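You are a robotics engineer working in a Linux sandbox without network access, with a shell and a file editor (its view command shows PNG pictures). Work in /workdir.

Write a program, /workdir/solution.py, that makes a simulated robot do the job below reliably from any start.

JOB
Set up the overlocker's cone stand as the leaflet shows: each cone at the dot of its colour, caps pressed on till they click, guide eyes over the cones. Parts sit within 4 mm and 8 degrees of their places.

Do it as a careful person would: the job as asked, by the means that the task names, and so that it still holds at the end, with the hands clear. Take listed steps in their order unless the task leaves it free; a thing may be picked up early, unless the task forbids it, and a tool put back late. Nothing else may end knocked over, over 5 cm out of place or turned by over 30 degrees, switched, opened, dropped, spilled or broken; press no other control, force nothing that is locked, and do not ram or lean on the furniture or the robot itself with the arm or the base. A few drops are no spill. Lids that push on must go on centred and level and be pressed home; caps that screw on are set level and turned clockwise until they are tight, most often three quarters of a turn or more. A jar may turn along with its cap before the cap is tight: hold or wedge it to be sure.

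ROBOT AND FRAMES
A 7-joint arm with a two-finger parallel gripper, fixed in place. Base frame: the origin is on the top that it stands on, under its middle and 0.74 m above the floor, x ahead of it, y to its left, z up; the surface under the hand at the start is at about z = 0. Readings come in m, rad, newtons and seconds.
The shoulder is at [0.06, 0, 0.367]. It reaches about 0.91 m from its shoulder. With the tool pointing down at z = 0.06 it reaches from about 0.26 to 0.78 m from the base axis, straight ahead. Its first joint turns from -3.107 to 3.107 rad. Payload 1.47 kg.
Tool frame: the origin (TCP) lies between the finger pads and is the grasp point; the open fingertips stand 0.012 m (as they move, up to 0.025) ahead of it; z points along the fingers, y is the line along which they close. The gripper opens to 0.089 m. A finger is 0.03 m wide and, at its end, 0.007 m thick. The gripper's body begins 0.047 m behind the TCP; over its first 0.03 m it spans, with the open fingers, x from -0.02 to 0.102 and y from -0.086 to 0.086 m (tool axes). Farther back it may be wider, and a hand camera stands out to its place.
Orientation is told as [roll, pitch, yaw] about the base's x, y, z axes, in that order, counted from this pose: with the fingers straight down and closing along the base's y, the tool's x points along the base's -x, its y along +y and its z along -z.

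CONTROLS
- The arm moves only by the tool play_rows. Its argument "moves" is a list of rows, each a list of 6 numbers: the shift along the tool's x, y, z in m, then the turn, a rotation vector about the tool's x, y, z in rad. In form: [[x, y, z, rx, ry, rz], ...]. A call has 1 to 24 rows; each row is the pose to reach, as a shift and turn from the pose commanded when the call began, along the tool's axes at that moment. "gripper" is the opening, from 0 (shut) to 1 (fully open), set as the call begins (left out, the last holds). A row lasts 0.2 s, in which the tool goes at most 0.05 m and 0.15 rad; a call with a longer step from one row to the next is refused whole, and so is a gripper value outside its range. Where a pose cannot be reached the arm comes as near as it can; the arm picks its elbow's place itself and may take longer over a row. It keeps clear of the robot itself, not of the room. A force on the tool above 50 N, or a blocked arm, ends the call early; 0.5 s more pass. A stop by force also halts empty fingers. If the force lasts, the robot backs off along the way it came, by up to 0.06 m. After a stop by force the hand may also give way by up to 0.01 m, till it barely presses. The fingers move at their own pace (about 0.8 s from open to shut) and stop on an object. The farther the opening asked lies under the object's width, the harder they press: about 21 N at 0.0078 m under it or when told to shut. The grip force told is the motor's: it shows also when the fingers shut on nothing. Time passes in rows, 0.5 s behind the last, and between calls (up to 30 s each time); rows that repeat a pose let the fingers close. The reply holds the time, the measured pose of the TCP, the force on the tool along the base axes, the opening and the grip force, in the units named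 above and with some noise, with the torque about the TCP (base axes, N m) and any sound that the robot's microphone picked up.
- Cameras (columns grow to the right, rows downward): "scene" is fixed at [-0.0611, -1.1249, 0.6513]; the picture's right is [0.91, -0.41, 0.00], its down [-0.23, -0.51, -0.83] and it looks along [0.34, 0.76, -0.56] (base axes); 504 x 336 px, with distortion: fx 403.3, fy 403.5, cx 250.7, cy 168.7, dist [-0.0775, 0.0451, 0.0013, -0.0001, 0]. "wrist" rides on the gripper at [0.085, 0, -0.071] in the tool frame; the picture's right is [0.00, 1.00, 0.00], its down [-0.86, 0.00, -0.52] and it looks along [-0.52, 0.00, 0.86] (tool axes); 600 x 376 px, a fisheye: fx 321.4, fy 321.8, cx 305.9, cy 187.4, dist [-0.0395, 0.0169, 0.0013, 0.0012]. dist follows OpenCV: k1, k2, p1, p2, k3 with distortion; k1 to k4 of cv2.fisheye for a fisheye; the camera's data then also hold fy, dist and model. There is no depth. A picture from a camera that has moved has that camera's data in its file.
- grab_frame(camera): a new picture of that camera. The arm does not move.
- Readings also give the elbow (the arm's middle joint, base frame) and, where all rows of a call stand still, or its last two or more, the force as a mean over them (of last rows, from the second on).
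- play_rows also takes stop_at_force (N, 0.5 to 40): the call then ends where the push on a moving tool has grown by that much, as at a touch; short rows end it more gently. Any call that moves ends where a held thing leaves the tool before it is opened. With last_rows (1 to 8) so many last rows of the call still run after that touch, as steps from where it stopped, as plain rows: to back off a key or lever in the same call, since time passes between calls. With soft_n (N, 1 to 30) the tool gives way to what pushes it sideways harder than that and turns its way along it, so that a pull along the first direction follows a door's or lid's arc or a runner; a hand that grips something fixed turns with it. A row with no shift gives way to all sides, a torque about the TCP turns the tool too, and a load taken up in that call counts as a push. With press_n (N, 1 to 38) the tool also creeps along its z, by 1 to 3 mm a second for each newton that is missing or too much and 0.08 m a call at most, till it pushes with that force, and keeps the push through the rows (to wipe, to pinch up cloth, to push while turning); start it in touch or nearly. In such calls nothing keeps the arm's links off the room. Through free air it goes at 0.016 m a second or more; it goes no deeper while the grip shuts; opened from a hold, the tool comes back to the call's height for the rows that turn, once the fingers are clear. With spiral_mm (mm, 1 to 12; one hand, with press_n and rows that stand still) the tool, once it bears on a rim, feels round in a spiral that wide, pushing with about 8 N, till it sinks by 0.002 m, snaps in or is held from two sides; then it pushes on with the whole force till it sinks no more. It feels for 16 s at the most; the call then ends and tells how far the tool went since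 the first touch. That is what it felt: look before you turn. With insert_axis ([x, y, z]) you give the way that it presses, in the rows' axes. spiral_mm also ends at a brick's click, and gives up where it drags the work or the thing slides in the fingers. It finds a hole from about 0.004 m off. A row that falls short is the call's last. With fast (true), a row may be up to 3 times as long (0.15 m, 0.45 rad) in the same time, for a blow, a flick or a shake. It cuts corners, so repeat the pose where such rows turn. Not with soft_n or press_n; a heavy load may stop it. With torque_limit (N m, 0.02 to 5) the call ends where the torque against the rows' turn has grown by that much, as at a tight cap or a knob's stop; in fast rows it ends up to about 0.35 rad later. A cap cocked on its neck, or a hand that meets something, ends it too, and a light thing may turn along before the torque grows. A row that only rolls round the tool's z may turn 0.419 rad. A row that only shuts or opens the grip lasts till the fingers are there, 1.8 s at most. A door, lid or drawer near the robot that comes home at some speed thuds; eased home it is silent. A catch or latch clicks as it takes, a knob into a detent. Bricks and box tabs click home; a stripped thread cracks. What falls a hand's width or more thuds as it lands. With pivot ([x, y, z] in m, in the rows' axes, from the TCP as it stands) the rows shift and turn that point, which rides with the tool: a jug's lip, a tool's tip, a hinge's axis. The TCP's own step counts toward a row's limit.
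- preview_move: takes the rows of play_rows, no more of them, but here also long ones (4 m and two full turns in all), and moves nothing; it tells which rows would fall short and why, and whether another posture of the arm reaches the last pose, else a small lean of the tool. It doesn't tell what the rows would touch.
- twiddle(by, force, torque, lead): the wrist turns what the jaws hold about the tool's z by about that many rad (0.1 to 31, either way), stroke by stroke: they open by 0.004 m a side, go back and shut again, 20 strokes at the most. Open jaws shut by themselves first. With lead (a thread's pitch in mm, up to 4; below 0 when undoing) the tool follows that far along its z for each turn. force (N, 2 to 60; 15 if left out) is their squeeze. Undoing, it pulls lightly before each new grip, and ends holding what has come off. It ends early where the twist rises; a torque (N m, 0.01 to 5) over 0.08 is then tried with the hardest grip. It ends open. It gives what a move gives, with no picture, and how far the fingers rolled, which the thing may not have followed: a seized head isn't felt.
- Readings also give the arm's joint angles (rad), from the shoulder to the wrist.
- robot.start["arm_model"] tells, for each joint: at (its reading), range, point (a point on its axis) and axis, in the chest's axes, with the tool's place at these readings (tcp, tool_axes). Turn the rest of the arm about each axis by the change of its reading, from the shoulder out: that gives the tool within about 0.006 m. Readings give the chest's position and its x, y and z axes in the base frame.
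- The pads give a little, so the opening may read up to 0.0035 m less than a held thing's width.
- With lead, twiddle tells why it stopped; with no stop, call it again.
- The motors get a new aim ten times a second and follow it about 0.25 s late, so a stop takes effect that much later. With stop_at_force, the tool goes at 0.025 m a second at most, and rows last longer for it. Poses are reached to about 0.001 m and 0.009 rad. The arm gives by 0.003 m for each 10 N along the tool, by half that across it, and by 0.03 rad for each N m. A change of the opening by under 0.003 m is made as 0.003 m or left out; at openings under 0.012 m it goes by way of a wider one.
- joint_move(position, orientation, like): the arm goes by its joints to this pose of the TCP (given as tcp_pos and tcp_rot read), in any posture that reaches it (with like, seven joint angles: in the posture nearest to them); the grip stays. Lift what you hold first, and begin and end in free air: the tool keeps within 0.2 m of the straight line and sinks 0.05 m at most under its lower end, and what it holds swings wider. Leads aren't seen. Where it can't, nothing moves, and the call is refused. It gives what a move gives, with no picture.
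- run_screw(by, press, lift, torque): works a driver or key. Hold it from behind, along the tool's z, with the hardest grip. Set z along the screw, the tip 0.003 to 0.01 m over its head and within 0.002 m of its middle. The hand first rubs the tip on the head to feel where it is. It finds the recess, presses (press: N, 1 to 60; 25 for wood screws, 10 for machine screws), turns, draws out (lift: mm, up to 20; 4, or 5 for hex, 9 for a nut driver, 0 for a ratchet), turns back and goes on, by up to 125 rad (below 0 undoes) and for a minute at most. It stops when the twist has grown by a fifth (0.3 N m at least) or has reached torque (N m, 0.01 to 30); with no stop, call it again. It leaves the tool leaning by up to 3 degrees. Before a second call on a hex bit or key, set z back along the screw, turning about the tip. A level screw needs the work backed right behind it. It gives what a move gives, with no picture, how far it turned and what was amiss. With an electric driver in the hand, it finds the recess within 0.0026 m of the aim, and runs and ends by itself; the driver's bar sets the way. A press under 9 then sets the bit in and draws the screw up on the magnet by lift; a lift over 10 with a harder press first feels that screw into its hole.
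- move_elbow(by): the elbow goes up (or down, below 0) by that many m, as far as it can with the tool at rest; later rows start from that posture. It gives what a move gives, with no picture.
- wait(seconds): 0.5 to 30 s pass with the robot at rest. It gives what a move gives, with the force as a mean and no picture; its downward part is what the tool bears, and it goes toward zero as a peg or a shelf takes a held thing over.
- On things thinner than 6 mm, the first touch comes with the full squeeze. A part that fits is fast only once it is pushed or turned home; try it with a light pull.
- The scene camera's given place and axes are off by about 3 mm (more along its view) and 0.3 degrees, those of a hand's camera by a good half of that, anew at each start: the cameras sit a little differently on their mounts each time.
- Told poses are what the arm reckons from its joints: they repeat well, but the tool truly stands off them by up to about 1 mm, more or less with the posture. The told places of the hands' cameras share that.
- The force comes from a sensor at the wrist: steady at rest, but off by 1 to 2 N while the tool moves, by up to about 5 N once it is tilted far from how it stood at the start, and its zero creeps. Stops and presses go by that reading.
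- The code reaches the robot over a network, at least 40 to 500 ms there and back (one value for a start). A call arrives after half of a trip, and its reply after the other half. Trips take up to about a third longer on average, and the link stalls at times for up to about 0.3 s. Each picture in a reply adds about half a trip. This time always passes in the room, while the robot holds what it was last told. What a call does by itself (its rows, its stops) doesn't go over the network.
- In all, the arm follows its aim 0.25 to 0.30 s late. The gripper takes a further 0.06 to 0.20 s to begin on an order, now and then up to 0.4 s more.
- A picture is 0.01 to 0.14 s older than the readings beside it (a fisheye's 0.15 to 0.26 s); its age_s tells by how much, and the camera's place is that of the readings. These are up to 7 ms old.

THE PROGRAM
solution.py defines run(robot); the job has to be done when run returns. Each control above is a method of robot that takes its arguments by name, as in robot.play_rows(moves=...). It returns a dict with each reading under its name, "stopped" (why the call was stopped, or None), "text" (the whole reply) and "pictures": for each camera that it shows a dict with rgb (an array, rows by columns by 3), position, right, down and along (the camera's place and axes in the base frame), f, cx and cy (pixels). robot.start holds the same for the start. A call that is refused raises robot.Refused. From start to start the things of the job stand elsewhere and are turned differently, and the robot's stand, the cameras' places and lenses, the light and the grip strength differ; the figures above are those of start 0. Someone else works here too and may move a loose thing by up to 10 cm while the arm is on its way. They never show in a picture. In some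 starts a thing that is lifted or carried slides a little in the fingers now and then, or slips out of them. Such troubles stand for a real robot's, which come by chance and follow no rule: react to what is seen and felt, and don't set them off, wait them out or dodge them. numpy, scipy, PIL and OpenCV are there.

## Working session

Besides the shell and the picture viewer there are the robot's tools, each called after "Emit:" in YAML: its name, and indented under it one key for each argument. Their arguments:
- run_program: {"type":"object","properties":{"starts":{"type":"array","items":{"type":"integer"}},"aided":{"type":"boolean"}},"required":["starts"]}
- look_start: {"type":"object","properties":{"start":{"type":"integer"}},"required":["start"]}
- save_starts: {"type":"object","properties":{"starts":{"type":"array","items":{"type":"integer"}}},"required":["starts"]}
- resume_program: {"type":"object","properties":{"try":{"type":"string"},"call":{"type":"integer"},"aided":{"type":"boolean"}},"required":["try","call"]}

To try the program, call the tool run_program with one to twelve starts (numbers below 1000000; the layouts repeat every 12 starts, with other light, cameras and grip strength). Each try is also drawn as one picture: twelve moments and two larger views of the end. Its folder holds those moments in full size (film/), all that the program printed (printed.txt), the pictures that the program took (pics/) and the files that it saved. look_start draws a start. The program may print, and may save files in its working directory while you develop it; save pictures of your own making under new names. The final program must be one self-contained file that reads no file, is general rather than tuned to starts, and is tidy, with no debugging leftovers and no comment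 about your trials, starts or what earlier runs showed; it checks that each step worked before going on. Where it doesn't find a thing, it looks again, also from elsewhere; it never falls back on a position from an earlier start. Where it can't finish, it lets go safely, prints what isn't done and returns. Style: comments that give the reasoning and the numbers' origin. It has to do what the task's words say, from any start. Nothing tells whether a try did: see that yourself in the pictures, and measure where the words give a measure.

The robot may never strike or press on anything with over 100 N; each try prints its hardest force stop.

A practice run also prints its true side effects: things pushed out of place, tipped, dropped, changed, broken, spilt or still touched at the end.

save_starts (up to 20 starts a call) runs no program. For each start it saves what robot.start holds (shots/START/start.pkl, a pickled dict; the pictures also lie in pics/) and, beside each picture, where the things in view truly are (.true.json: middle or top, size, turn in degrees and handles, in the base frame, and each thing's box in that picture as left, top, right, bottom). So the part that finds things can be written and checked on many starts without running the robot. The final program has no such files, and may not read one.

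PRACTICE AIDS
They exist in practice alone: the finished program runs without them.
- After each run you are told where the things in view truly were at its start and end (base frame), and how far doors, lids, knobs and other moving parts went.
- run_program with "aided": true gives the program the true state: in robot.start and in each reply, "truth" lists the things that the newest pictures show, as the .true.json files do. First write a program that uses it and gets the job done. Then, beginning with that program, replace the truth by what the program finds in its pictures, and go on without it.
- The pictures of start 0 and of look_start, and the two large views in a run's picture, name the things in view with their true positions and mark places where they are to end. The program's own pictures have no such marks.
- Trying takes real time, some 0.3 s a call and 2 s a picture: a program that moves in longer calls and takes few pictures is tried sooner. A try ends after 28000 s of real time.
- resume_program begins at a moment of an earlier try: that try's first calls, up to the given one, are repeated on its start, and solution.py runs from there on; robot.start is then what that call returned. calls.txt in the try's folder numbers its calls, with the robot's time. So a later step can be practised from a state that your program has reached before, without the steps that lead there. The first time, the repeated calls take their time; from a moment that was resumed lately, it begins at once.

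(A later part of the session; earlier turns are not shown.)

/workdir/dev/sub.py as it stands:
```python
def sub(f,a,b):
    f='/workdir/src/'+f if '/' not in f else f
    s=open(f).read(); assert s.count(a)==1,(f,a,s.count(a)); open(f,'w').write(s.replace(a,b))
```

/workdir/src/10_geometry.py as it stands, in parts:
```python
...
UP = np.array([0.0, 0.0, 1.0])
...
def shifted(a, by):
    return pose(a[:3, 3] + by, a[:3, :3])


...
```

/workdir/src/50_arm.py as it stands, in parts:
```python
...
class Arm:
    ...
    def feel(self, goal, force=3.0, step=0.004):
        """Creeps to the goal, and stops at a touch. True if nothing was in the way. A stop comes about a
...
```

View /workdir/dev/o.png

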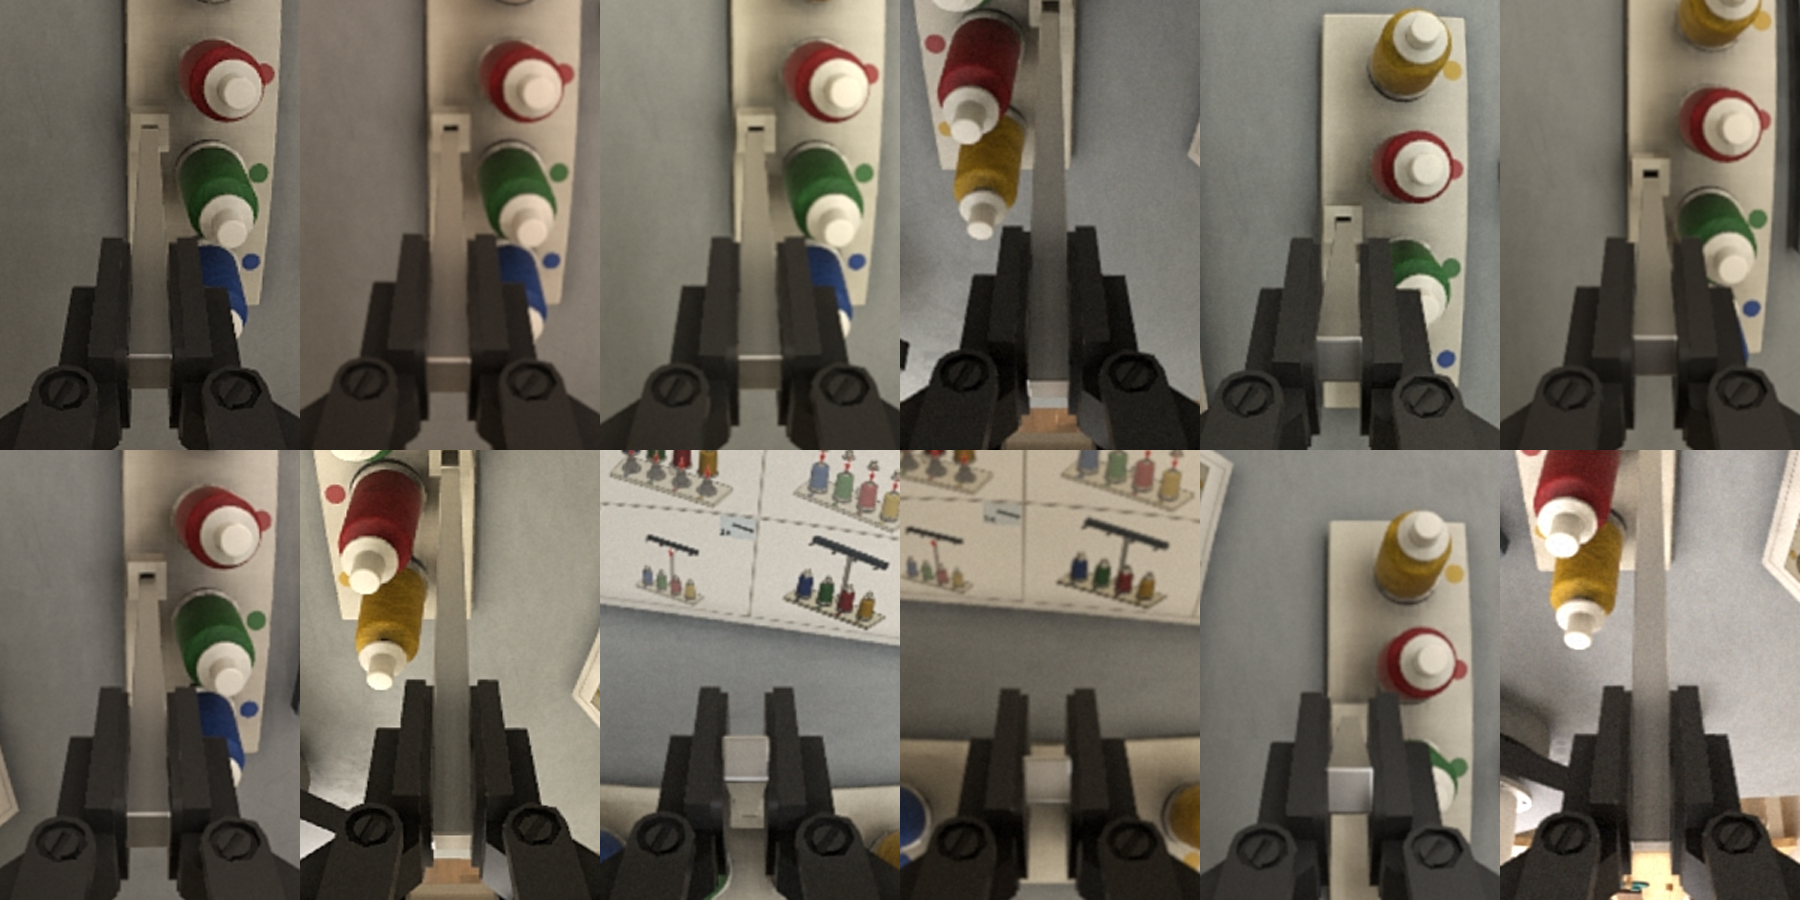

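```bash
cd /workdir && cat dev/build.sh dev/final.sh && wc -l src/*.py && cat src/80_job.py
```

```text
#!/bin/sh
cd /workdir && cat src/*.py dev/tail_log.py > solution.py && python3 -m py_compile solution.py && rm -rf __pycache__ && wc solution.py
#!/bin/sh
cd /workdir && cat src/*.py | grep -vE '^\s*note\(|^\s*robot = Spy\(robot\)' > solution.py && python3 -m py_compile solution.py && rm -rf __pycache__ && wc solution.py && ! grep -nE '\bnote\b|Spy|open\(' solution.py
    10 src/00_head.py
   204 src/10_geometry.py
    82 src/20_shapes.py
   195 src/30_camera.py
    89 src/35_spotting.py
   136 src/40_kinematics.py
   101 src/50_arm.py
   360 src/60_bench.py
   236 src/70_planning.py
   529 src/80_job.py
  1942 total
# ---------------------------------------------------------------- the job

TRIES = 7
# How far past its place a part is lowered to feel its seat. Of the mast's length in the fingers the least is known.
OVERRUN = {"pad": 0, "holder": 0.004, "cone": 0.004, "cap": 0.004, "mast": 0.02, "bar": 0.008}


def name_of(step):
    kind, pin = step
    return kind if pin is None else f"{kind} on pin {pin + 1}"


class Job:
    def __init__(self, robot):
        self.arm, self.bench, self.load = Arm(robot), Bench(), None
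        self.setbacks = (Setback, robot.Refused)
        # The steps finished, and the tool poses at which the present step has failed.
        self.done, self.tried = [], []

    # ------------------------------------------------------------ getting about

    def hull(self, opening=0.0):
        points = hull(max(self.arm.width, opening))
        return np.vstack([points, apply(self.load.hold, self.load.part.shape.skin)]) if self.load else points

    def travel(self, stacks, opening=None):
        """Goes to the last pose of the first stack that the arm gets to. A twisted arm is unwound first, with
        a part in the hand only if it has to be."""
        if self.arm.twisted() and not self.load:
            self.unwind()
        for stack in itertools.islice(stacks, 10):
            if self.follow(stack, opening) or (self.arm.twisted() and self.unwind() and self.follow(stack, opening)):
                return stack
        return None

    def follow(self, stack, opening=None):
        """Goes to the stack's last pose, if there is a clear route that the robot can follow. True if the
        forearm also clears the rest of the stack from the posture in which the arm then finds itself."""
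        arm, things = self.arm, self.bench.things()
        options = {} if opening is None else {"gripper": share_of(opening)}
        path = route(arm, stack[-1], self.hull(opening or 0.0), things)
        if not (path and arm.allows(path + list(stack[::-1]))):
            note("no route", path is None, polar(stack[-1]))
            return False
        for first in range(0, len(path), 9):
            if not arm.play(path[first:first + 9], rest=2 * (first + 9 >= len(path)), **options):
                raise Setback("the arm stopped on its way" if arm.holds() or not self.load else "the part slipped out")
            self.straighten()
        ahead = arm.chain.solve(np.asarray(stack), np.tile(arm.joints, (len(stack), 1)), upright=0)[0]
        note("elbow room %.3f" % elbow_room(arm.chain, ahead, things).min())
        return elbow_room(arm.chain, ahead, things).min() > 0.003

    def swing(self, goal):
        """Goes by the joints to the elbow-up posture of a pose, if the hand stays 15 mm clear of everything."""
        arm = self.arm
        plain = arm.chain.plain(goal[None])[0][0]
        way = arm.chain.forward(np.linspace(arm.joints, plain, 25))[0]
        note("swing", arm.joints.round(2), plain.round(2), room(way, self.hull(), self.bench.things()).min())
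        return room(way, self.hull(), self.bench.things()).min() > 0.015 and arm.swing_to(goal, plain)

    def straighten(self):
        """Where the upper arm stands upright, rows let the elbow drift aside, and the plans assume that it is
        on top. Caught early, a move by the joints brings it back while the hand strays by only 1 or 2 cm."""
        arm, goal = self.arm, self.arm.aim
        if abs(arm.joints[2]) > 0.6:
            if not self.swing(goal):
                arm.raise_elbow()
            arm.go(goal, rest=0)

    def unwind(self):
        """Brings the arm to its plainest posture, high over everything."""
        for height, lean in ((0.36, 0), (0.36, 1), (0.45, 0)):
            azimuth, _, _, side, tilt, _ = polar(self.arm.aim)
            if (self.follow([from_polar(azimuth, 0.45, height, side, lean * tilt)])
                    and self.swing(from_polar(azimuth, 0.45, height, 0))):
                return True
        return False

    def withdraw(self, by=0.06):
        """Leaves the table straight up or back along the fingers, whichever has more room."""
        arm, things = self.arm, self.bench.things()
        start = shifted(arm.aim, 0.004 * UP)
        ways = [[start] + straight(start, end, 0.02) for end in (backed(start, by), shifted(start, by * UP))]
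        return arm.play(max(ways, key=lambda way: min(room(way[1:], self.hull(), things).min(), 0.01)
                            - np.isinf(strain(arm.chain, way[-1:], things)[0])))

    # ------------------------------------------------------------ looking

    def look(self):
        arm, load = self.arm, self.load
        view = View(arm.picture("wrist"), [(fingers(arm.width), arm.tool)])
        view.pose = view.told @ self.bench.mount
        if load:
            view.hand.append((load.part.shape, arm.tool @ load.hold))
        return view

    def tour(self, places, sides=(0.0,)):
        """Yields pictures from above of these places, with the camera turned to each of the sides in turn. Wide
        open, the fingers hide the least. Where the elbow has no room behind the column, it looks from further out."""
        for place, side in zip(places, itertools.cycle(sides)):
            poses = ([overlook(place, side * share, further)] for further in (0, 0.1) for share in (1, 0.5, 0))
            if self.travel(poses, FULL_OPENING) is not None:
                yield self.look()

    def view_stand(self):
        """Two pictures of the stand from opposite sides. Where it is not, it is looked for: in the fixed
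        camera's picture, and then by a fan of views round the arm, close in because the walls are not known."""
        arm, bench = self.arm, self.bench
        here = polar(arm.aim)[0]
        fan = sorted(np.arange(-1.4, 1.5, 0.7), key=lambda azimuth: abs(azimuth - here))
        others = itertools.chain([None], self.tour(from_polar(azimuth, 0.33, 0, 0)[:3, 3] for azimuth in fan))
        views = []
        for other in others:
            if bench.stand is None or views:
                scene = View(arm.picture("scene"))
                if not bench.find_stand([scene] + ([other] if other else views or [self.look()])):
                    continue
            views = list(self.tour([bench.stand[:3, 3]] * 2, (-1.6, 1.6)))
            # The fixed camera's 0.3 degrees come to 20 mm on the table, so these views may have to find it anew.
            for anew in (False, True):
                if (not anew or bench.find_stand(views)) and any([bench.sight_stand(view) for view in views]):
                    return views
        raise Setback("the stand is not to be seen")

    def along_stand(self, places):
        """Places along the row of pins, on both sides of which the parts lie; the nearer end comes first."""
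        places = [apply(self.bench.stand, (u, -0.02, 0)) for u in places]
        ends = [np.linalg.norm(place - self.arm.aim[:3, 3]) for place in (places[0], places[-1])]
        return places if ends[0] < ends[1] else places[::-1]

    def survey(self):
        arm, bench = self.arm, self.bench
        # The hand starts hardly higher than the leaflet, and its last joint may be too near its stop for any route.
        arm.go(shifted(arm.aim, max(0, 0.32 - arm.aim[2, 3]) * UP), rest=0)
        arm.roll_back()
        self.unwind()
        views = self.view_stand()
        # A view takes in about 0.3 m to either side; four of them cover a metre of table twice over.
        for view in self.tour(self.along_stand((-0.34, -0.12, 0.12, 0.34))):
            bench.sight_stand(view)
            views.append(view)
        for view in views:
            view.pose = view.told @ bench.mount
        bench.read_stand(views)
        if np.isnan(bench.hues).any() or any(same_hue(*pair) for pair in itertools.combinations(bench.hues, 2)):
            raise Setback("the dots' colours are not clear")
        bench.find_missing(views, bench.stand[:3, 3], 0.55)
        self.hunt()
        bench.homes = [part.pose[:3, 3] * [1, 1, 0] for part in bench.loose]

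    def hunt(self):
        """Looks for missing parts, upright or not: round where they were last, then all over the table, each
        time from a new side. The longer it takes, the less clear a find has to be."""
        bench, views = self.bench, []
        for side, near, least in ((0.0, True, 0.8), (1.5, True, 0.74), (0.0, False, 0.72), (-1.2, False, 0.62)):
            note("missing", {kind: bench.missing(kind) for kind in COUNT if bench.missing(kind)})
            if not any(map(bench.missing, COUNT)):
                bench.gaps = []
                return
            if near:
                # Two views 0.22 m apart tell a part's height to about a millimetre.
                gaps = bench.gaps[-2:]
                places = [place + turn(z=heading(place - AXIS) + side) @ (0, aside, 0)
                          for place in gaps for aside in (-0.11, 0.11)]
                areas = [(place, 0.3) for place in gaps]
            else:
                places, areas = self.along_stand((-0.45, -0.23, 0, 0.23, 0.45)), [(bench.stand[:3, 3], 0.7)]
            new = list(self.tour(places, (side - 0.5, side + 0.5)))
            views += new
            bench.review(new)
            for middle, reach in areas:
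                bench.find_missing(views, middle, reach, least)

    # ------------------------------------------------------------ taking a part

    def take(self, part, grip, stacks):
        """Grasps the part by the first of the stacks that the hand gets to, and lifts it. False if there is none."""
        arm, bench = self.arm, self.bench
        stack = self.travel(stacks, grip.open)
        if stack is None:
            return False
        note("== fetch", part.kind, part.pose[:3, 3], polar(stack[0]), "astray" if part.astray else "")

        # Someone may have moved things meanwhile: the part is checked, and at a first try its neighbours too.
        view, planned = self.look(), part.pose
        near = [other for other in bench.loose if other is not part and not self.tried
                and np.linalg.norm(other.middle - part.middle) < 0.15 and bench.in_plain_view(other, view, 11)]
        self.tried.append(stack[0])
        if not all([bench.recheck(one, [view]) for one in [part] + near]):
            raise Setback("a part is not where it was")
        goal = part.pose @ inverse(planned) @ stack[0]
        reached = arm.go(backed(goal, 0.05), rest=0) and arm.feel(goal, 4)
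        if part.astray and not reached and gap(arm.tool, goal)[0] < 0.004:
            # Its height is less sure: the fingers may touch the table just short of the goal.
            arm.go(shifted(arm.tool, 0.002 * UP))
        elif not reached or gap(arm.tool, goal)[0] > 0.003:
            self.withdraw(0.1)
            bench.lose(part)
            raise Setback("the hand did not get down to the part")

        arm.grip(grip.shut)
        # The opening reads within 3.5 mm of a held part's width; a crooked pinch makes it wider.
        least, most = grip.width - grip.squash - 0.0035, grip.width + 0.0035
        if not arm.holds() or not least < arm.width < most + 0.004 * part.astray:
            arm.grip(grip.open)
            self.withdraw(0.1)
            bench.lose(part)
            raise Setback("the fingers did not shut on the part")
        self.tried.pop()
        bench.loose.remove(part)
        self.load = Load(part, arm.tool, grip)
        in_block = part.kind == "mast" and not part.astray
        if not ((not in_block or arm.go(shifted(arm.aim, BLOCK_TOP * UP), 0.005)) and self.withdraw() and arm.holds()):
            raise Setback("the part did not come up with the hand")
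        return True

    def fetch(self, step):
        """Takes the nearest part that suits the step, by a grasp with which it can also be put in its place."""
        arm, bench, (kind, pin) = self.arm, self.bench, step
        seat = bench.stand @ bench.seat(step)
        for shifts in range(4):
            parts = [part for part in bench.all(kind) if kind != "cone" or same_hue(part.hue, bench.hues[pin])]
            parts.sort(key=lambda part: np.linalg.norm(part.middle - seat[:3, 3]))
            for part in parts:
                others, grip = bench.things(part), GRIPS[kind]
                if not part.astray:
                    stacks = grasps(arm.chain, part, others, self.tried)
                elif kind == "mast" and (shifts or part.doubt is LIES and part.middle[2] < 0.007 and part.merit > 0.8):
                    # It cannot stand on the table, so it goes to its socket from where it lies flat and in plain view.
                    stacks = pinchings(arm.chain, part, PINCHES[kind][0], grip.open, None, others, self.tried)
                else:
                    continue
                if self.take(part, grip, (stack for stack in itertools.islice(stacks, 200) if exists(placings(
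                        arm.chain, kind, Load(part, stack[0], grip).hold, seat, ENTRIES[kind], others)))):
                    return
            neighbours = [other for other in bench.loose if other.kind not in (kind, "block", "mast")
                          and any(np.linalg.norm(other.middle - part.middle) < 0.12 for part in parts)]
            if shifts == 3 or not (any(map(self.shift, parts + neighbours)) or any(map(self.drag, parts))):
                break
        raise Setback(f"no {kind} is to be seen where the hand can take it")

    def shift(self, part):
        """Moves a part that is astray or hemmed in to an open place: upright if the hand can turn it that far,
        else resting so that it can next time. False if the hand finds no way to take it."""
        chain, others, spots = self.arm.chain, self.bench.things(part), self.bench.free_spots(part)
        # In a narrow gap the fingers make do with 3 mm a side, three times the error of the part's place.
        for rest, play, pinch in itertools.product(RESTS[part.kind], (0.007, 0.003), PINCHES[part.kind]):
            grip = Grip(pinch[1], pinch[0][2], 0, squash=GRIPS[part.kind].squash, play=play)
            stacks = itertools.islice(pinchings(chain, part, pinch, grip.open, rest, others, self.tried), 30)
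            if self.take(part, grip, (stack for stack in stacks
                                      if exists(restings(chain, Load(part, stack[0], grip), rest, spots, others)))):
                self.set_down()
                self.hunt()
                return True
        return False

    def drag(self, part):
        """Draws a part that no pinch reaches away from what it lies against. A tall, upright one would topple."""
        arm, bench = self.arm, self.bench
        # Fingertips 26 mm apart sit 4 mm deep astride a lying cone, so that it cannot roll out from under them.
        low, opening = part.astray or part.kind in ("pad", "bar"), 0.026 * (part.kind == "cone")
        stack = self.travel(draggings(arm.chain, part, opening, bench.things(part), self.tried), opening) if low else None
        if stack is None:
            return False
        note("== drag", part.kind, part.middle, polar(stack[0]), (stack[1] - stack[0])[:3, 3])
        self.tried.append(stack[0])
        if bench.recheck(part, [self.look()]):
            if not arm.feel(stack[0], step=0.003):
                # The arm gives by 0.3 mm for each newton, so 1.5 mm past the touch it bears down with about 5 N.
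                arm.go(shifted(arm.aim, -0.0015 * UP), rest=0)
                arm.feel(shifted(arm.aim, (stack[1] - stack[0])[:3, 3]), 15)
            self.withdraw()
            bench.lose(part)
        self.hunt()
        return True

    # ------------------------------------------------------------ setting a part down

    def hover(self, seat, entry):
        """Brings the part over its place. Gives the tool's pose at which it is to be let go."""
        arm, load = self.arm, self.load
        stack = self.travel(placings(arm.chain, load.part.kind, load.hold, seat, entry, self.bench.things()))
        if stack is None or not arm.holds():
            raise Setback("the part could not be brought to its place")
        note("== place", load.part.kind, seat[:3, 3], polar(stack[0]), "foot", (stack[0] @ load.hold)[2, 3])
        return stack[0]

    def peck(self, low):
        """Taps about the place until the part sinks, each time where the hole is now likeliest. The mast has
        play and is held far from its foot, so it would follow a spiral rather than slide under it."""
        arm, load = self.arm, self.load
        level, spots = arm.tool[2, 3], grid(0.005, 0.0002)
        for _ in range(40):
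            load.misses.append((arm.tool @ load.hold)[:2, 3])
            apart = spots[:, None, :2] + (low @ load.hold)[:2, 3] - load.misses
            note("peck", (arm.tool @ load.hold - low @ load.hold)[:2, 3] * 1e3, (arm.tool[2, 3] - level) * 1e3)
            # The aim is good to about 1.5 mm; under a push of 8 N a hole draws the part in from 0.6 mm off.
            chance = (np.exp(-(spots ** 2).sum(1) / (2 * 0.0015 ** 2))
                      * np.prod(1 - 0.9 * np.exp(-(apart ** 2).sum(2) / (2 * 0.0006 ** 2)), 1))
            above = shifted(low, spots[chance.argmax()] + (level + 0.002 - low[2, 3]) * UP)
            # The arm gets there only to within a millimetre, so the spot aimed at is struck off as well.
            load.misses.append((above @ load.hold)[:2, 3])
            arm.play([shifted(arm.aim, (level + 0.002 - arm.aim[2, 3]) * UP), above])
            arm.feel(shifted(above, -0.008 * UP), 8, 0.0015)
            if arm.tool[2, 3] < level - 0.0025 or not arm.holds():
                return True
        return False

    def lower(self, low, entry, catch):
        """Lowers the part from over its place to the tool's pose `low`. It can catch as far down as the height
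        `catch`; there the hand feels round for the hole. If it finds none, the part is lifted off again."""
        arm, load, kind = self.arm, self.load, self.load.part.kind
        foot = (low @ load.hold)[2, 3]
        over = shifted(low, (entry + HOVER - foot) * UP)
        # A part that has slid down in the fingers meets its seat that much sooner. So any touch that comes
        # well below the last catch will do: from there the part can only sink home.
        past = catch - foot - min(0.014, 0.4 * (catch - foot))
        arm.go(over, rest=0)
        for attempt in range(7):
            if not arm.holds():
                raise Setback("the part slipped out")
            end = shifted(arm.aim, (low[2, 3] - OVERRUN[kind] - arm.aim[2, 3]) * UP)
            slow = min(arm.aim[2, 3] - low[2, 3] - (catch - foot - 0.006), arm.aim[2, 3] - end[2, 3])
            if (slow < 0.002 or arm.feel(shifted(arm.aim, -slow * UP), step=0.002)) and arm.aim[2, 3] > end[2, 3] + 0.001:
                arm.feel(end)
            note("foot", (arm.tool @ load.hold - low @ load.hold)[:3, 3] * 1e3)
            level = arm.tool[2, 3]
            if level - low[2, 3] < 0.005:
                break
            # A stop comes late, and the catch may have given way meanwhile.
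            arm.feel(shifted(arm.aim, -0.005 * UP), step=0.001)
            if arm.tool[2, 3] < level - 0.003:
                continue
            if level - low[2, 3] < past:
                break
            if kind in ROUND and attempt < 4:
                arm.press_down(5, 3, spiral_mm=4)
                note("spiral", (arm.tool @ load.hold - low @ load.hold)[:3, 3] * 1e3)
                if arm.tool[2, 3] - low[2, 3] < 0.005:
                    break
            elif not self.peck(low):
                break
        # Nothing guides a mast or a bar that is let go in the air: they must have met their seat.
        if arm.tool[2, 3] - low[2, 3] < past and (kind in ROUND or arm.tool[2, 3] > end[2, 3] + 0.0012):
            return True
        arm.go(shifted(arm.aim, (over[2, 3] - arm.aim[2, 3]) * UP), 0.01)
        return False

    def release(self, entry):
        """Opens a little, and rises till the fingers are over the pin and the part."""
        arm, load = self.arm, self.load
        foot = (arm.tool @ load.hold)[:3, 3]
        self.load = None
        self.bench.gaps.append(foot)
        arm.grip(load.grip.loose)
        # A pad springs round and slides down. If the fingers still find it, they work it over the shoulder.
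        for _ in range(3 * (load.part.kind == "pad")):
            arm.grip(load.grip.shut)
            note("stuck", arm.holds())
            if not arm.holds():
                break
            arm.press_down(5, 3, spiral_mm=2)
            arm.grip(load.grip.loose)
        arm.go(shifted(arm.aim, max(entry + HOVER - foot[2], 0.06) * UP), 0.02, rest=2)

    def place(self, step):
        bench, entry = self.bench, ENTRIES[step[0]]
        for _ in range(3):
            planned = bench.stand
            low = self.hover(planned @ bench.seat(step), entry)
            view = self.look()
            if not bench.sight_stand(view):
                raise Setback("the stand is not where it was")
            # The camera shares the arm's error in this posture, so the stand as seen from here is what counts.
            here = fit([view], STAND, bench.stand, RECKONING, bench.on_stand(), reaches=(3, 2, 1.5)).pose
            mouth = (*bench.seat(step)[:2, 3], entry)
            off = apply(here, mouth) - apply(planned, mouth)
            note("pin off", off * 1e3)
            reached = self.lower(shifted(low, off * [1, 1, 0]), entry, CATCHES[step[0]])
            bench.loosen(0.0002)
            if reached:
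                break
        else:
            raise Setback("the part does not go into its place")
        self.release(entry)
        view = self.look()
        bench.sight_stand(view, [(SHAPES[step[0]], bench.stand @ bench.seat(step))])
        if not self.accept(step, [view]):
            raise Setback("the part is not to be seen in its place")

    def accept(self, step, views):
        where = self.bench.seated(step, views)
        if where is not None:
            self.bench.mounted[step], self.bench.gaps = where, []
        return where is not None

    def press(self, step):
        """Presses a cap home with the shut fingertips, straight down, harder and harder till it clicks."""
        arm, bench = self.arm, self.bench
        top = apply(bench.stand @ bench.seat(step), CAP_HEIGHT * UP) + fingertip(0) * UP
        stacks = [[pose(top + rise * UP, hand_turn(side)) for rise in (0, 0.03)] for side in np.radians(range(0, 360, 30))]
        stack = self.travel(ranked(arm.chain, stacks, np.zeros(len(stacks)), hull(0), bench.things(step), 0.002), 0.0)
        if stack is None:
            raise Setback("the hand does not get over the cap")
        note("== press", step)
        arm.go(shifted(stack[0], 0.009 * UP))
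        arm.feel(shifted(stack[0], -0.001 * UP), step=0.002)
        note("cap top", (arm.tool - stack[0])[:3, 3] * 1e3)
        # Push fits take 5 to about 35 N; 38 N is the most that the robot presses with.
        for force in (14, 26, 38):
            if arm.clicks:
                break
            arm.press_down(force, 7)
            note("pressed", force, (arm.tool - stack[0])[:3, 3] * 1e3, arm.clicks)
        arm.go(stack[-1], 0.02)
        if not arm.clicks:
            raise Setback("the cap did not click")

    # ------------------------------------------------------------ when things go wrong

    def set_down(self):
        """Sets the part in the hand down in the open, in the handiest way of resting that the hand can give it."""
        arm, bench, load = self.arm, self.bench, self.load
        part, spots = load.part, bench.free_spots()
        stack = self.travel(itertools.chain.from_iterable(itertools.islice(
            restings(arm.chain, load, rest, spots, bench.things()), 4) for rest in RESTS[part.kind]))
        if stack is None or not arm.holds():
            raise Setback("the part could not be set down")
        note("== set down", part.kind, stack[0][:3, 3], polar(stack[0]), lean_of(stack[0] @ load.hold))
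        arm.feel(stack[0], step=0.003)
        where = arm.tool @ load.hold
        part = Part(part.kind, laid(part.shape, where[:3, :3], apply(where, part.shape.centre)), doubt=LIES)
        self.load = None
        bench.loose.append(part)
        arm.grip(wide_open(load))
        self.withdraw(0.08)
        # How it came to rest has to be seen. Only a bar on its end is too tall and thin to be spotted.
        if part.middle[2] < 0.1:
            bench.lose(part)

    def put_back(self):
        """Empties the hand: a part that is still in it is set down, the mast where it was taken from."""
        arm, load = self.arm, self.load
        if load and not arm.holds():
            self.let_go()
        elif load and load.part.kind == "mast" and not load.part.astray:
            if not self.lower(self.hover(load.part.pose, BLOCK_TOP), BLOCK_TOP, BLOCK_TOP):
                raise Setback("the mast does not go back into its block")
            self.release(BLOCK_TOP)
        elif load:
            self.set_down()

    def let_go(self):
        """Opens where the hand is, and rises over the pins. A part is first lowered onto whatever is under it."""
        arm, load = self.arm, self.load
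        if arm.holds():
            arm.feel(shifted(arm.aim, -apply(arm.aim, self.hull())[:, 2].min() * UP))
        self.load = None
        self.bench.gaps.append(apply(arm.tool @ load.hold, load.part.shape.centre))
        arm.grip(load.grip.loose)
        arm.go(shifted(arm.aim, max(0.05, PIN_TOP + 0.05 - arm.aim[2, 3]) * UP), 0.02)

    def recover(self, step):
        """Takes stock with an empty hand: where the stand is, whether the part is on it, where the others are.
        Parts that have fallen over are set up again before they get in the way."""
        bench, kind = self.bench, step[0]
        self.put_back()
        self.unwind()
        views = self.view_stand()
        seat = (bench.stand @ bench.seat(step))[:2, 3]
        if step not in bench.mounted and any(np.linalg.norm(place[:2] - seat) < 0.04 for place in bench.gaps):
            self.accept(step, views)
        bench.review(views)
        self.hunt()
        # A part that is nowhere on the table may have dropped onto a pin.
        for other in STEPS:
            if other[0] == kind and other not in bench.mounted and bench.missing(kind):
                self.accept(other, views)
        for _ in range(5):
            strays = [part for part in bench.loose if part.astray and part.kind != "mast"]
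            # What lies on the plate would get under the next part, so it has to go even if no pinch reaches it.
            if not (any(map(self.shift, strays)) or any(map(self.drag, filter(bench.on_plate, strays)))):
                break

    def persist(self, what, action, recovery=None):
        for attempt in range(TRIES):
            try:
                if attempt and recovery:
                    recovery()
                return action()
            except self.setbacks as why:
                print(f"{what}: {why}")
                note("!! setback", what, why)
        raise Setback(f"{what} failed {TRIES} times")

    def carry_out(self, step):
        if step not in self.bench.mounted:
            self.arm.clicks = 0
            self.fetch(step)
            self.place(step)
        if step[0] == "cap" and not self.arm.clicks:
            self.press(step)

    def assemble(self):
        self.persist("survey", self.survey)
        for step in STEPS:
            self.tried = []
            self.persist(name_of(step), lambda: self.carry_out(step), lambda: self.recover(step))
            self.done.append(step)
        # All else is held by the caps or holds the bar, and is partly out of sight by now.
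        views = self.view_stand()
        self.done = [step for step in STEPS if step[0] not in ("cap", "bar") or self.bench.seated(step, views) is not None]


def run(robot):
    robot = Spy(robot)
    job = Job(robot)
    try:
        job.assemble()
    except job.setbacks as why:
        print(f"Giving up: {why}")
        with contextlib.suppress(*job.setbacks):
            job.put_back()
        with contextlib.suppress(*job.setbacks):
            if job.load:
                job.let_go()
            job.unwind()
    left = [name_of(step) for step in STEPS if step not in job.done]
    print("Not done: " + ", ".join(left) if left else "The cone stand is set up.")
```

```bash
cd /workdir && cat src/50_arm.py src/00_head.py && cat dev/sub.py dev/stat.sh dev/ev.sh && ls . tries 2>/dev/null | head -80
```

```text
# ---------------------------------------------------------------- moving the arm

class Setback(Exception):
    """A step did not work out; the job goes on with another look and another try."""


class Arm:
    """The robot's calls, with the last readings and the pose last commanded, from which rows count."""

    def __init__(self, robot):
        self.robot, self.chain = robot, Chain(robot.start)
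        self.clicks = 0
        self._read(robot.start, None)

    def _read(self, reply, aim):
        self.reply, self.joints, self.width = reply, np.array(reply["joint angles"]), reply["width"]
        self.clicks += any(sound in str(reply.get("heard")) for sound in ("snap", "click"))
        self.tool = pose(reply["tcp_pos"], Rotation.from_euler("xyz", reply["tcp_rot"]).as_matrix() @ DOWN)
        # Poses are reached to 1 mm and 0.009 rad. A wider gap means that the robot has given up the aim or
        # that the reckoning has drifted.
        if aim is None or reply["stopped"] or np.any(np.array(gap(aim, self.tool)) > (0.0013, 0.009)):
            aim = self.tool
        self.aim = aim

    def rows(self, poses):
        local = inverse(self.aim) @ np.asarray(poses)
        spins = rotvec(local[:, :3, :3])
        # Past half a turn a rotation vector flips; the one that goes on the same way round is wanted.
        for before, spin in zip(spins, spins[1:]):
            if np.linalg.norm(spin - before) > np.pi:
                spin -= 2 * np.pi * unit(spin)
        return np.c_[local[:, :3, 3], spins].tolist()

    def play(self, poses, rest=1, **options):
        """Goes through the poses and stays for `rest` more rows. False if the robot stopped on the way."""
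        poses = list(poses) + [poses[-1]] * rest
        while poses:
            # 18 rows of 0.12 rad stay well under half a turn, near which rotation vectors are touchy.
            some, poses = poses[:18], poses[18:]
            self._read(self.robot.play_rows(moves=self.rows(some), **options), some[-1])
            if self.reply["stopped"]:
                return False
        return True

    def go(self, goal, step=0.04, **options):
        return self.play(straight(self.aim, goal, step), **options)

    def feel(self, goal, force=3.0, step=0.004):
        """Creeps to the goal, and stops at a touch. True if nothing was in the way. A stop comes about a
        row late, so the step is also how far the tool pushes on."""
        start, way = self.aim, unit(goal[:3, 3] - self.aim[:3, 3])
        free = self.go(goal, step, rest=0, stop_at_force=force)
        on_line = pose(start[:3, 3] + way * (way @ (self.tool - start)[:3, 3]), goal[:3, :3])
        if not free and np.all(np.array(gap(on_line, self.tool)) < (0.003, 0.02)):
            self.aim = on_line
        return free

    def press_down(self, force, rows, **options):
        self.play([self.aim] * rows, press_n=force, insert_axis=(-self.aim[2, :3]).tolist(), **options)

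    def grip(self, opening):
        self.play([self.aim], gripper=share_of(opening))

    def holds(self):
        """Whether the fingers press on something other than each other."""
        return self.reply["grip_force"] > 1.5 and self.width > 0.004

    def allows(self, poses):
        """The robot's own word on reach and on meeting itself."""
        poses = np.asarray(poses)
        some = poses[np.unique(np.linspace(0, len(poses) - 1, 24).round().astype(int))]
        return "would fall short" not in self.robot.preview_move(moves=self.rows(some))

    def twisted(self):
        """Whether the elbow has swung far aside, or the wrist has flipped on passing its straight position."""
        return abs(self.joints[2]) > 1 or abs(self.joints[4] - self.chain.plain(self.aim[None])[0][0, 4]) > 1.8

    def swing_to(self, goal, posture):
        angles = Rotation.from_matrix(goal[:3, :3] @ DOWN).as_euler("xyz")
        try:
            self._read(self.robot.joint_move(position=goal[:3, 3].tolist(), orientation=angles.tolist(),
                                             like=posture.tolist()), goal)
        except self.robot.Refused:
            return False
        return not self.reply["stopped"]

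    def roll_back(self):
        """Rolls the hand about its own axis till the last joint is in the middle of its range."""
        self.go(self.aim @ pose(rotation=turn(z=-self.joints[6])))

    def raise_elbow(self):
        self._read(self.robot.move_elbow(by=0.2), self.aim)

    def picture(self, camera):
        return self.robot.grab_frame(camera=camera)["pictures"][camera]


def share_of(opening):
    return float(np.clip(opening / FULL_OPENING, 0, 1))


"""Sets up the overlocker's cone stand in the leaflet's order: on each of the four pins a felt pad, a holder,
the cone of the dot's colour and a cap pressed on till it clicks; then the mast, and on it the guide bar.

Things are found by fitting their known shapes to the edges in pictures, mostly those of the hand's camera.
Grasps and routes are planned against the same shapes. Each part is looked at just before it is taken, lowered
by feel, and looked at again in its place. After a setback the robot takes stock anew and tries again.

Lengths are in m, angles in rad and forces in N. A pose is a 4 x 4 matrix in the base frame unless told otherwise.
"""

def sub(f,a,b):
    f='/workdir/src/'+f if '/' not in f else f
    s=open(f).read(); assert s.count(a)==1,(f,a,s.count(a)); open(f,'w').write(s.replace(a,b))
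#!/bin/sh
cd /workdir; for r in runs/$1*; do echo "${r#runs/} stuck $(grep -c '^stuck True' $r/log.txt) leant $(grep -c leant $r/log.txt) reach $(grep -c 'out of reach' $r/log.txt) heard: $(grep -o "'heard': [^}]*" $r/log.txt | cut -c10- | sort | uniq -c | tr -s ' ' | tr '\n' ' ' | cut -c1-100) noroute $(grep -c '^no route' $r/log.txt) spirals $(grep -c '^spiral' $r/log.txt) pecks $(grep -c '^peck' $r/log.txt) drags $(grep -c '^== drag' $r/log.txt)"; done
#!/bin/sh
# ev.sh folder [from regex] : events only
grep -nE "^(==|!!|no route|Trace|[A-Za-z]*Error|missing \{'|   recheck|seated|spiral|foot)" runs/$1/log.txt | sed -E 's/  +/ /g; s/\[ /[/g; s/([0-9]\.[0-9][0-9][0-9])[0-9]+/\1/g' | cut -c1-${2:-130}
.:
dev
pics
runs
shots
solution.py
src
start0
```

```bash
cd /workdir/dev && cat exp_peck.py && cat bx.sh && python3 - <<'E'
from sub import sub
sub('80_job.py','''            # The aim is good to about 1.5 mm; under a push of 8 N a hole draws the part in from 0.6 mm off.
''','''            # The aim is good to about 1.5 mm, and a hole takes the part from about 0.5 mm off.
''')
sub('80_job.py','(2 * 0.0006 ** 2)), 1))','(2 * 0.0005 ** 2)), 1))')
sub('80_job.py','''            arm.feel(shifted(above, -0.008 * UP), 8, 0.0015)
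''','''            # A hard push on the rim would tip the mast in the fingers, so only a part that begins to sink gets more.
            arm.feel(shifted(above, -0.006 * UP), step=0.0015)
            if level - 0.0025 < arm.tool[2, 3] < level - 0.001:
                arm.feel(shifted(arm.aim, -0.003 * UP), step=0.001)
''')
E
cd /workdir && dev/build.sh; ls runs | tail -20
```

```text
def run(robot):
    import traceback
    robot=Spy(robot); job=Job(robot); arm,bench=job.arm,job.bench
    rng=np.random.default_rng(1)
    try:
        job.survey()
        for step in (('mast',None),('bar',None)):
            job.tried=[]; job.fetch(step); entry=ENTRIES[step[0]]
            for size in (0,1.5,1.5,2.5,2.5,2.5,3.5,3.5):
                low=job.hover(bench.stand@bench.seat(step),entry)
                a=rng.random()*6.28; off=size*1e-3*np.array([np.cos(a),np.sin(a),0])
                job.load.misses=[]
                ok=job.lower(shifted(low,off),entry,CATCHES[step[0]])
                note('RESULT',step[0],size,ok,len(job.load.misses)//2,(arm.tool@job.load.hold-low@job.load.hold)[:3,3]*1e3,arm.holds())
                if ok: arm.go(shifted(arm.aim,(entry+HOVER-(arm.tool@job.load.hold)[2,3])*UP),0.005)
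                bench.loosen(0.001); bench.sight_stand(job.look())
            job.load.misses=[]
            job.place(step)
    except Exception: note(traceback.format_exc())
#!/bin/sh
# bx.sh experiment.py 'python lines'
cd /workdir && (cat src/*.py dev/tail_log.py; echo "$2"; cat dev/$1) > solution.py && python3 -m py_compile solution.py && rm -rf __pycache__ && wc solution.py
  1972  14166 110089 solution.py
026_start45
026_start53
026_start54
026_start62
027_start24
027_start70
027_start71
027_start72
027_start73
027_start74
027_start75
027_start76
027_start77
027_start78
027_start79
027_start80
028_start70
028_start77
029_start72
029_start77
```

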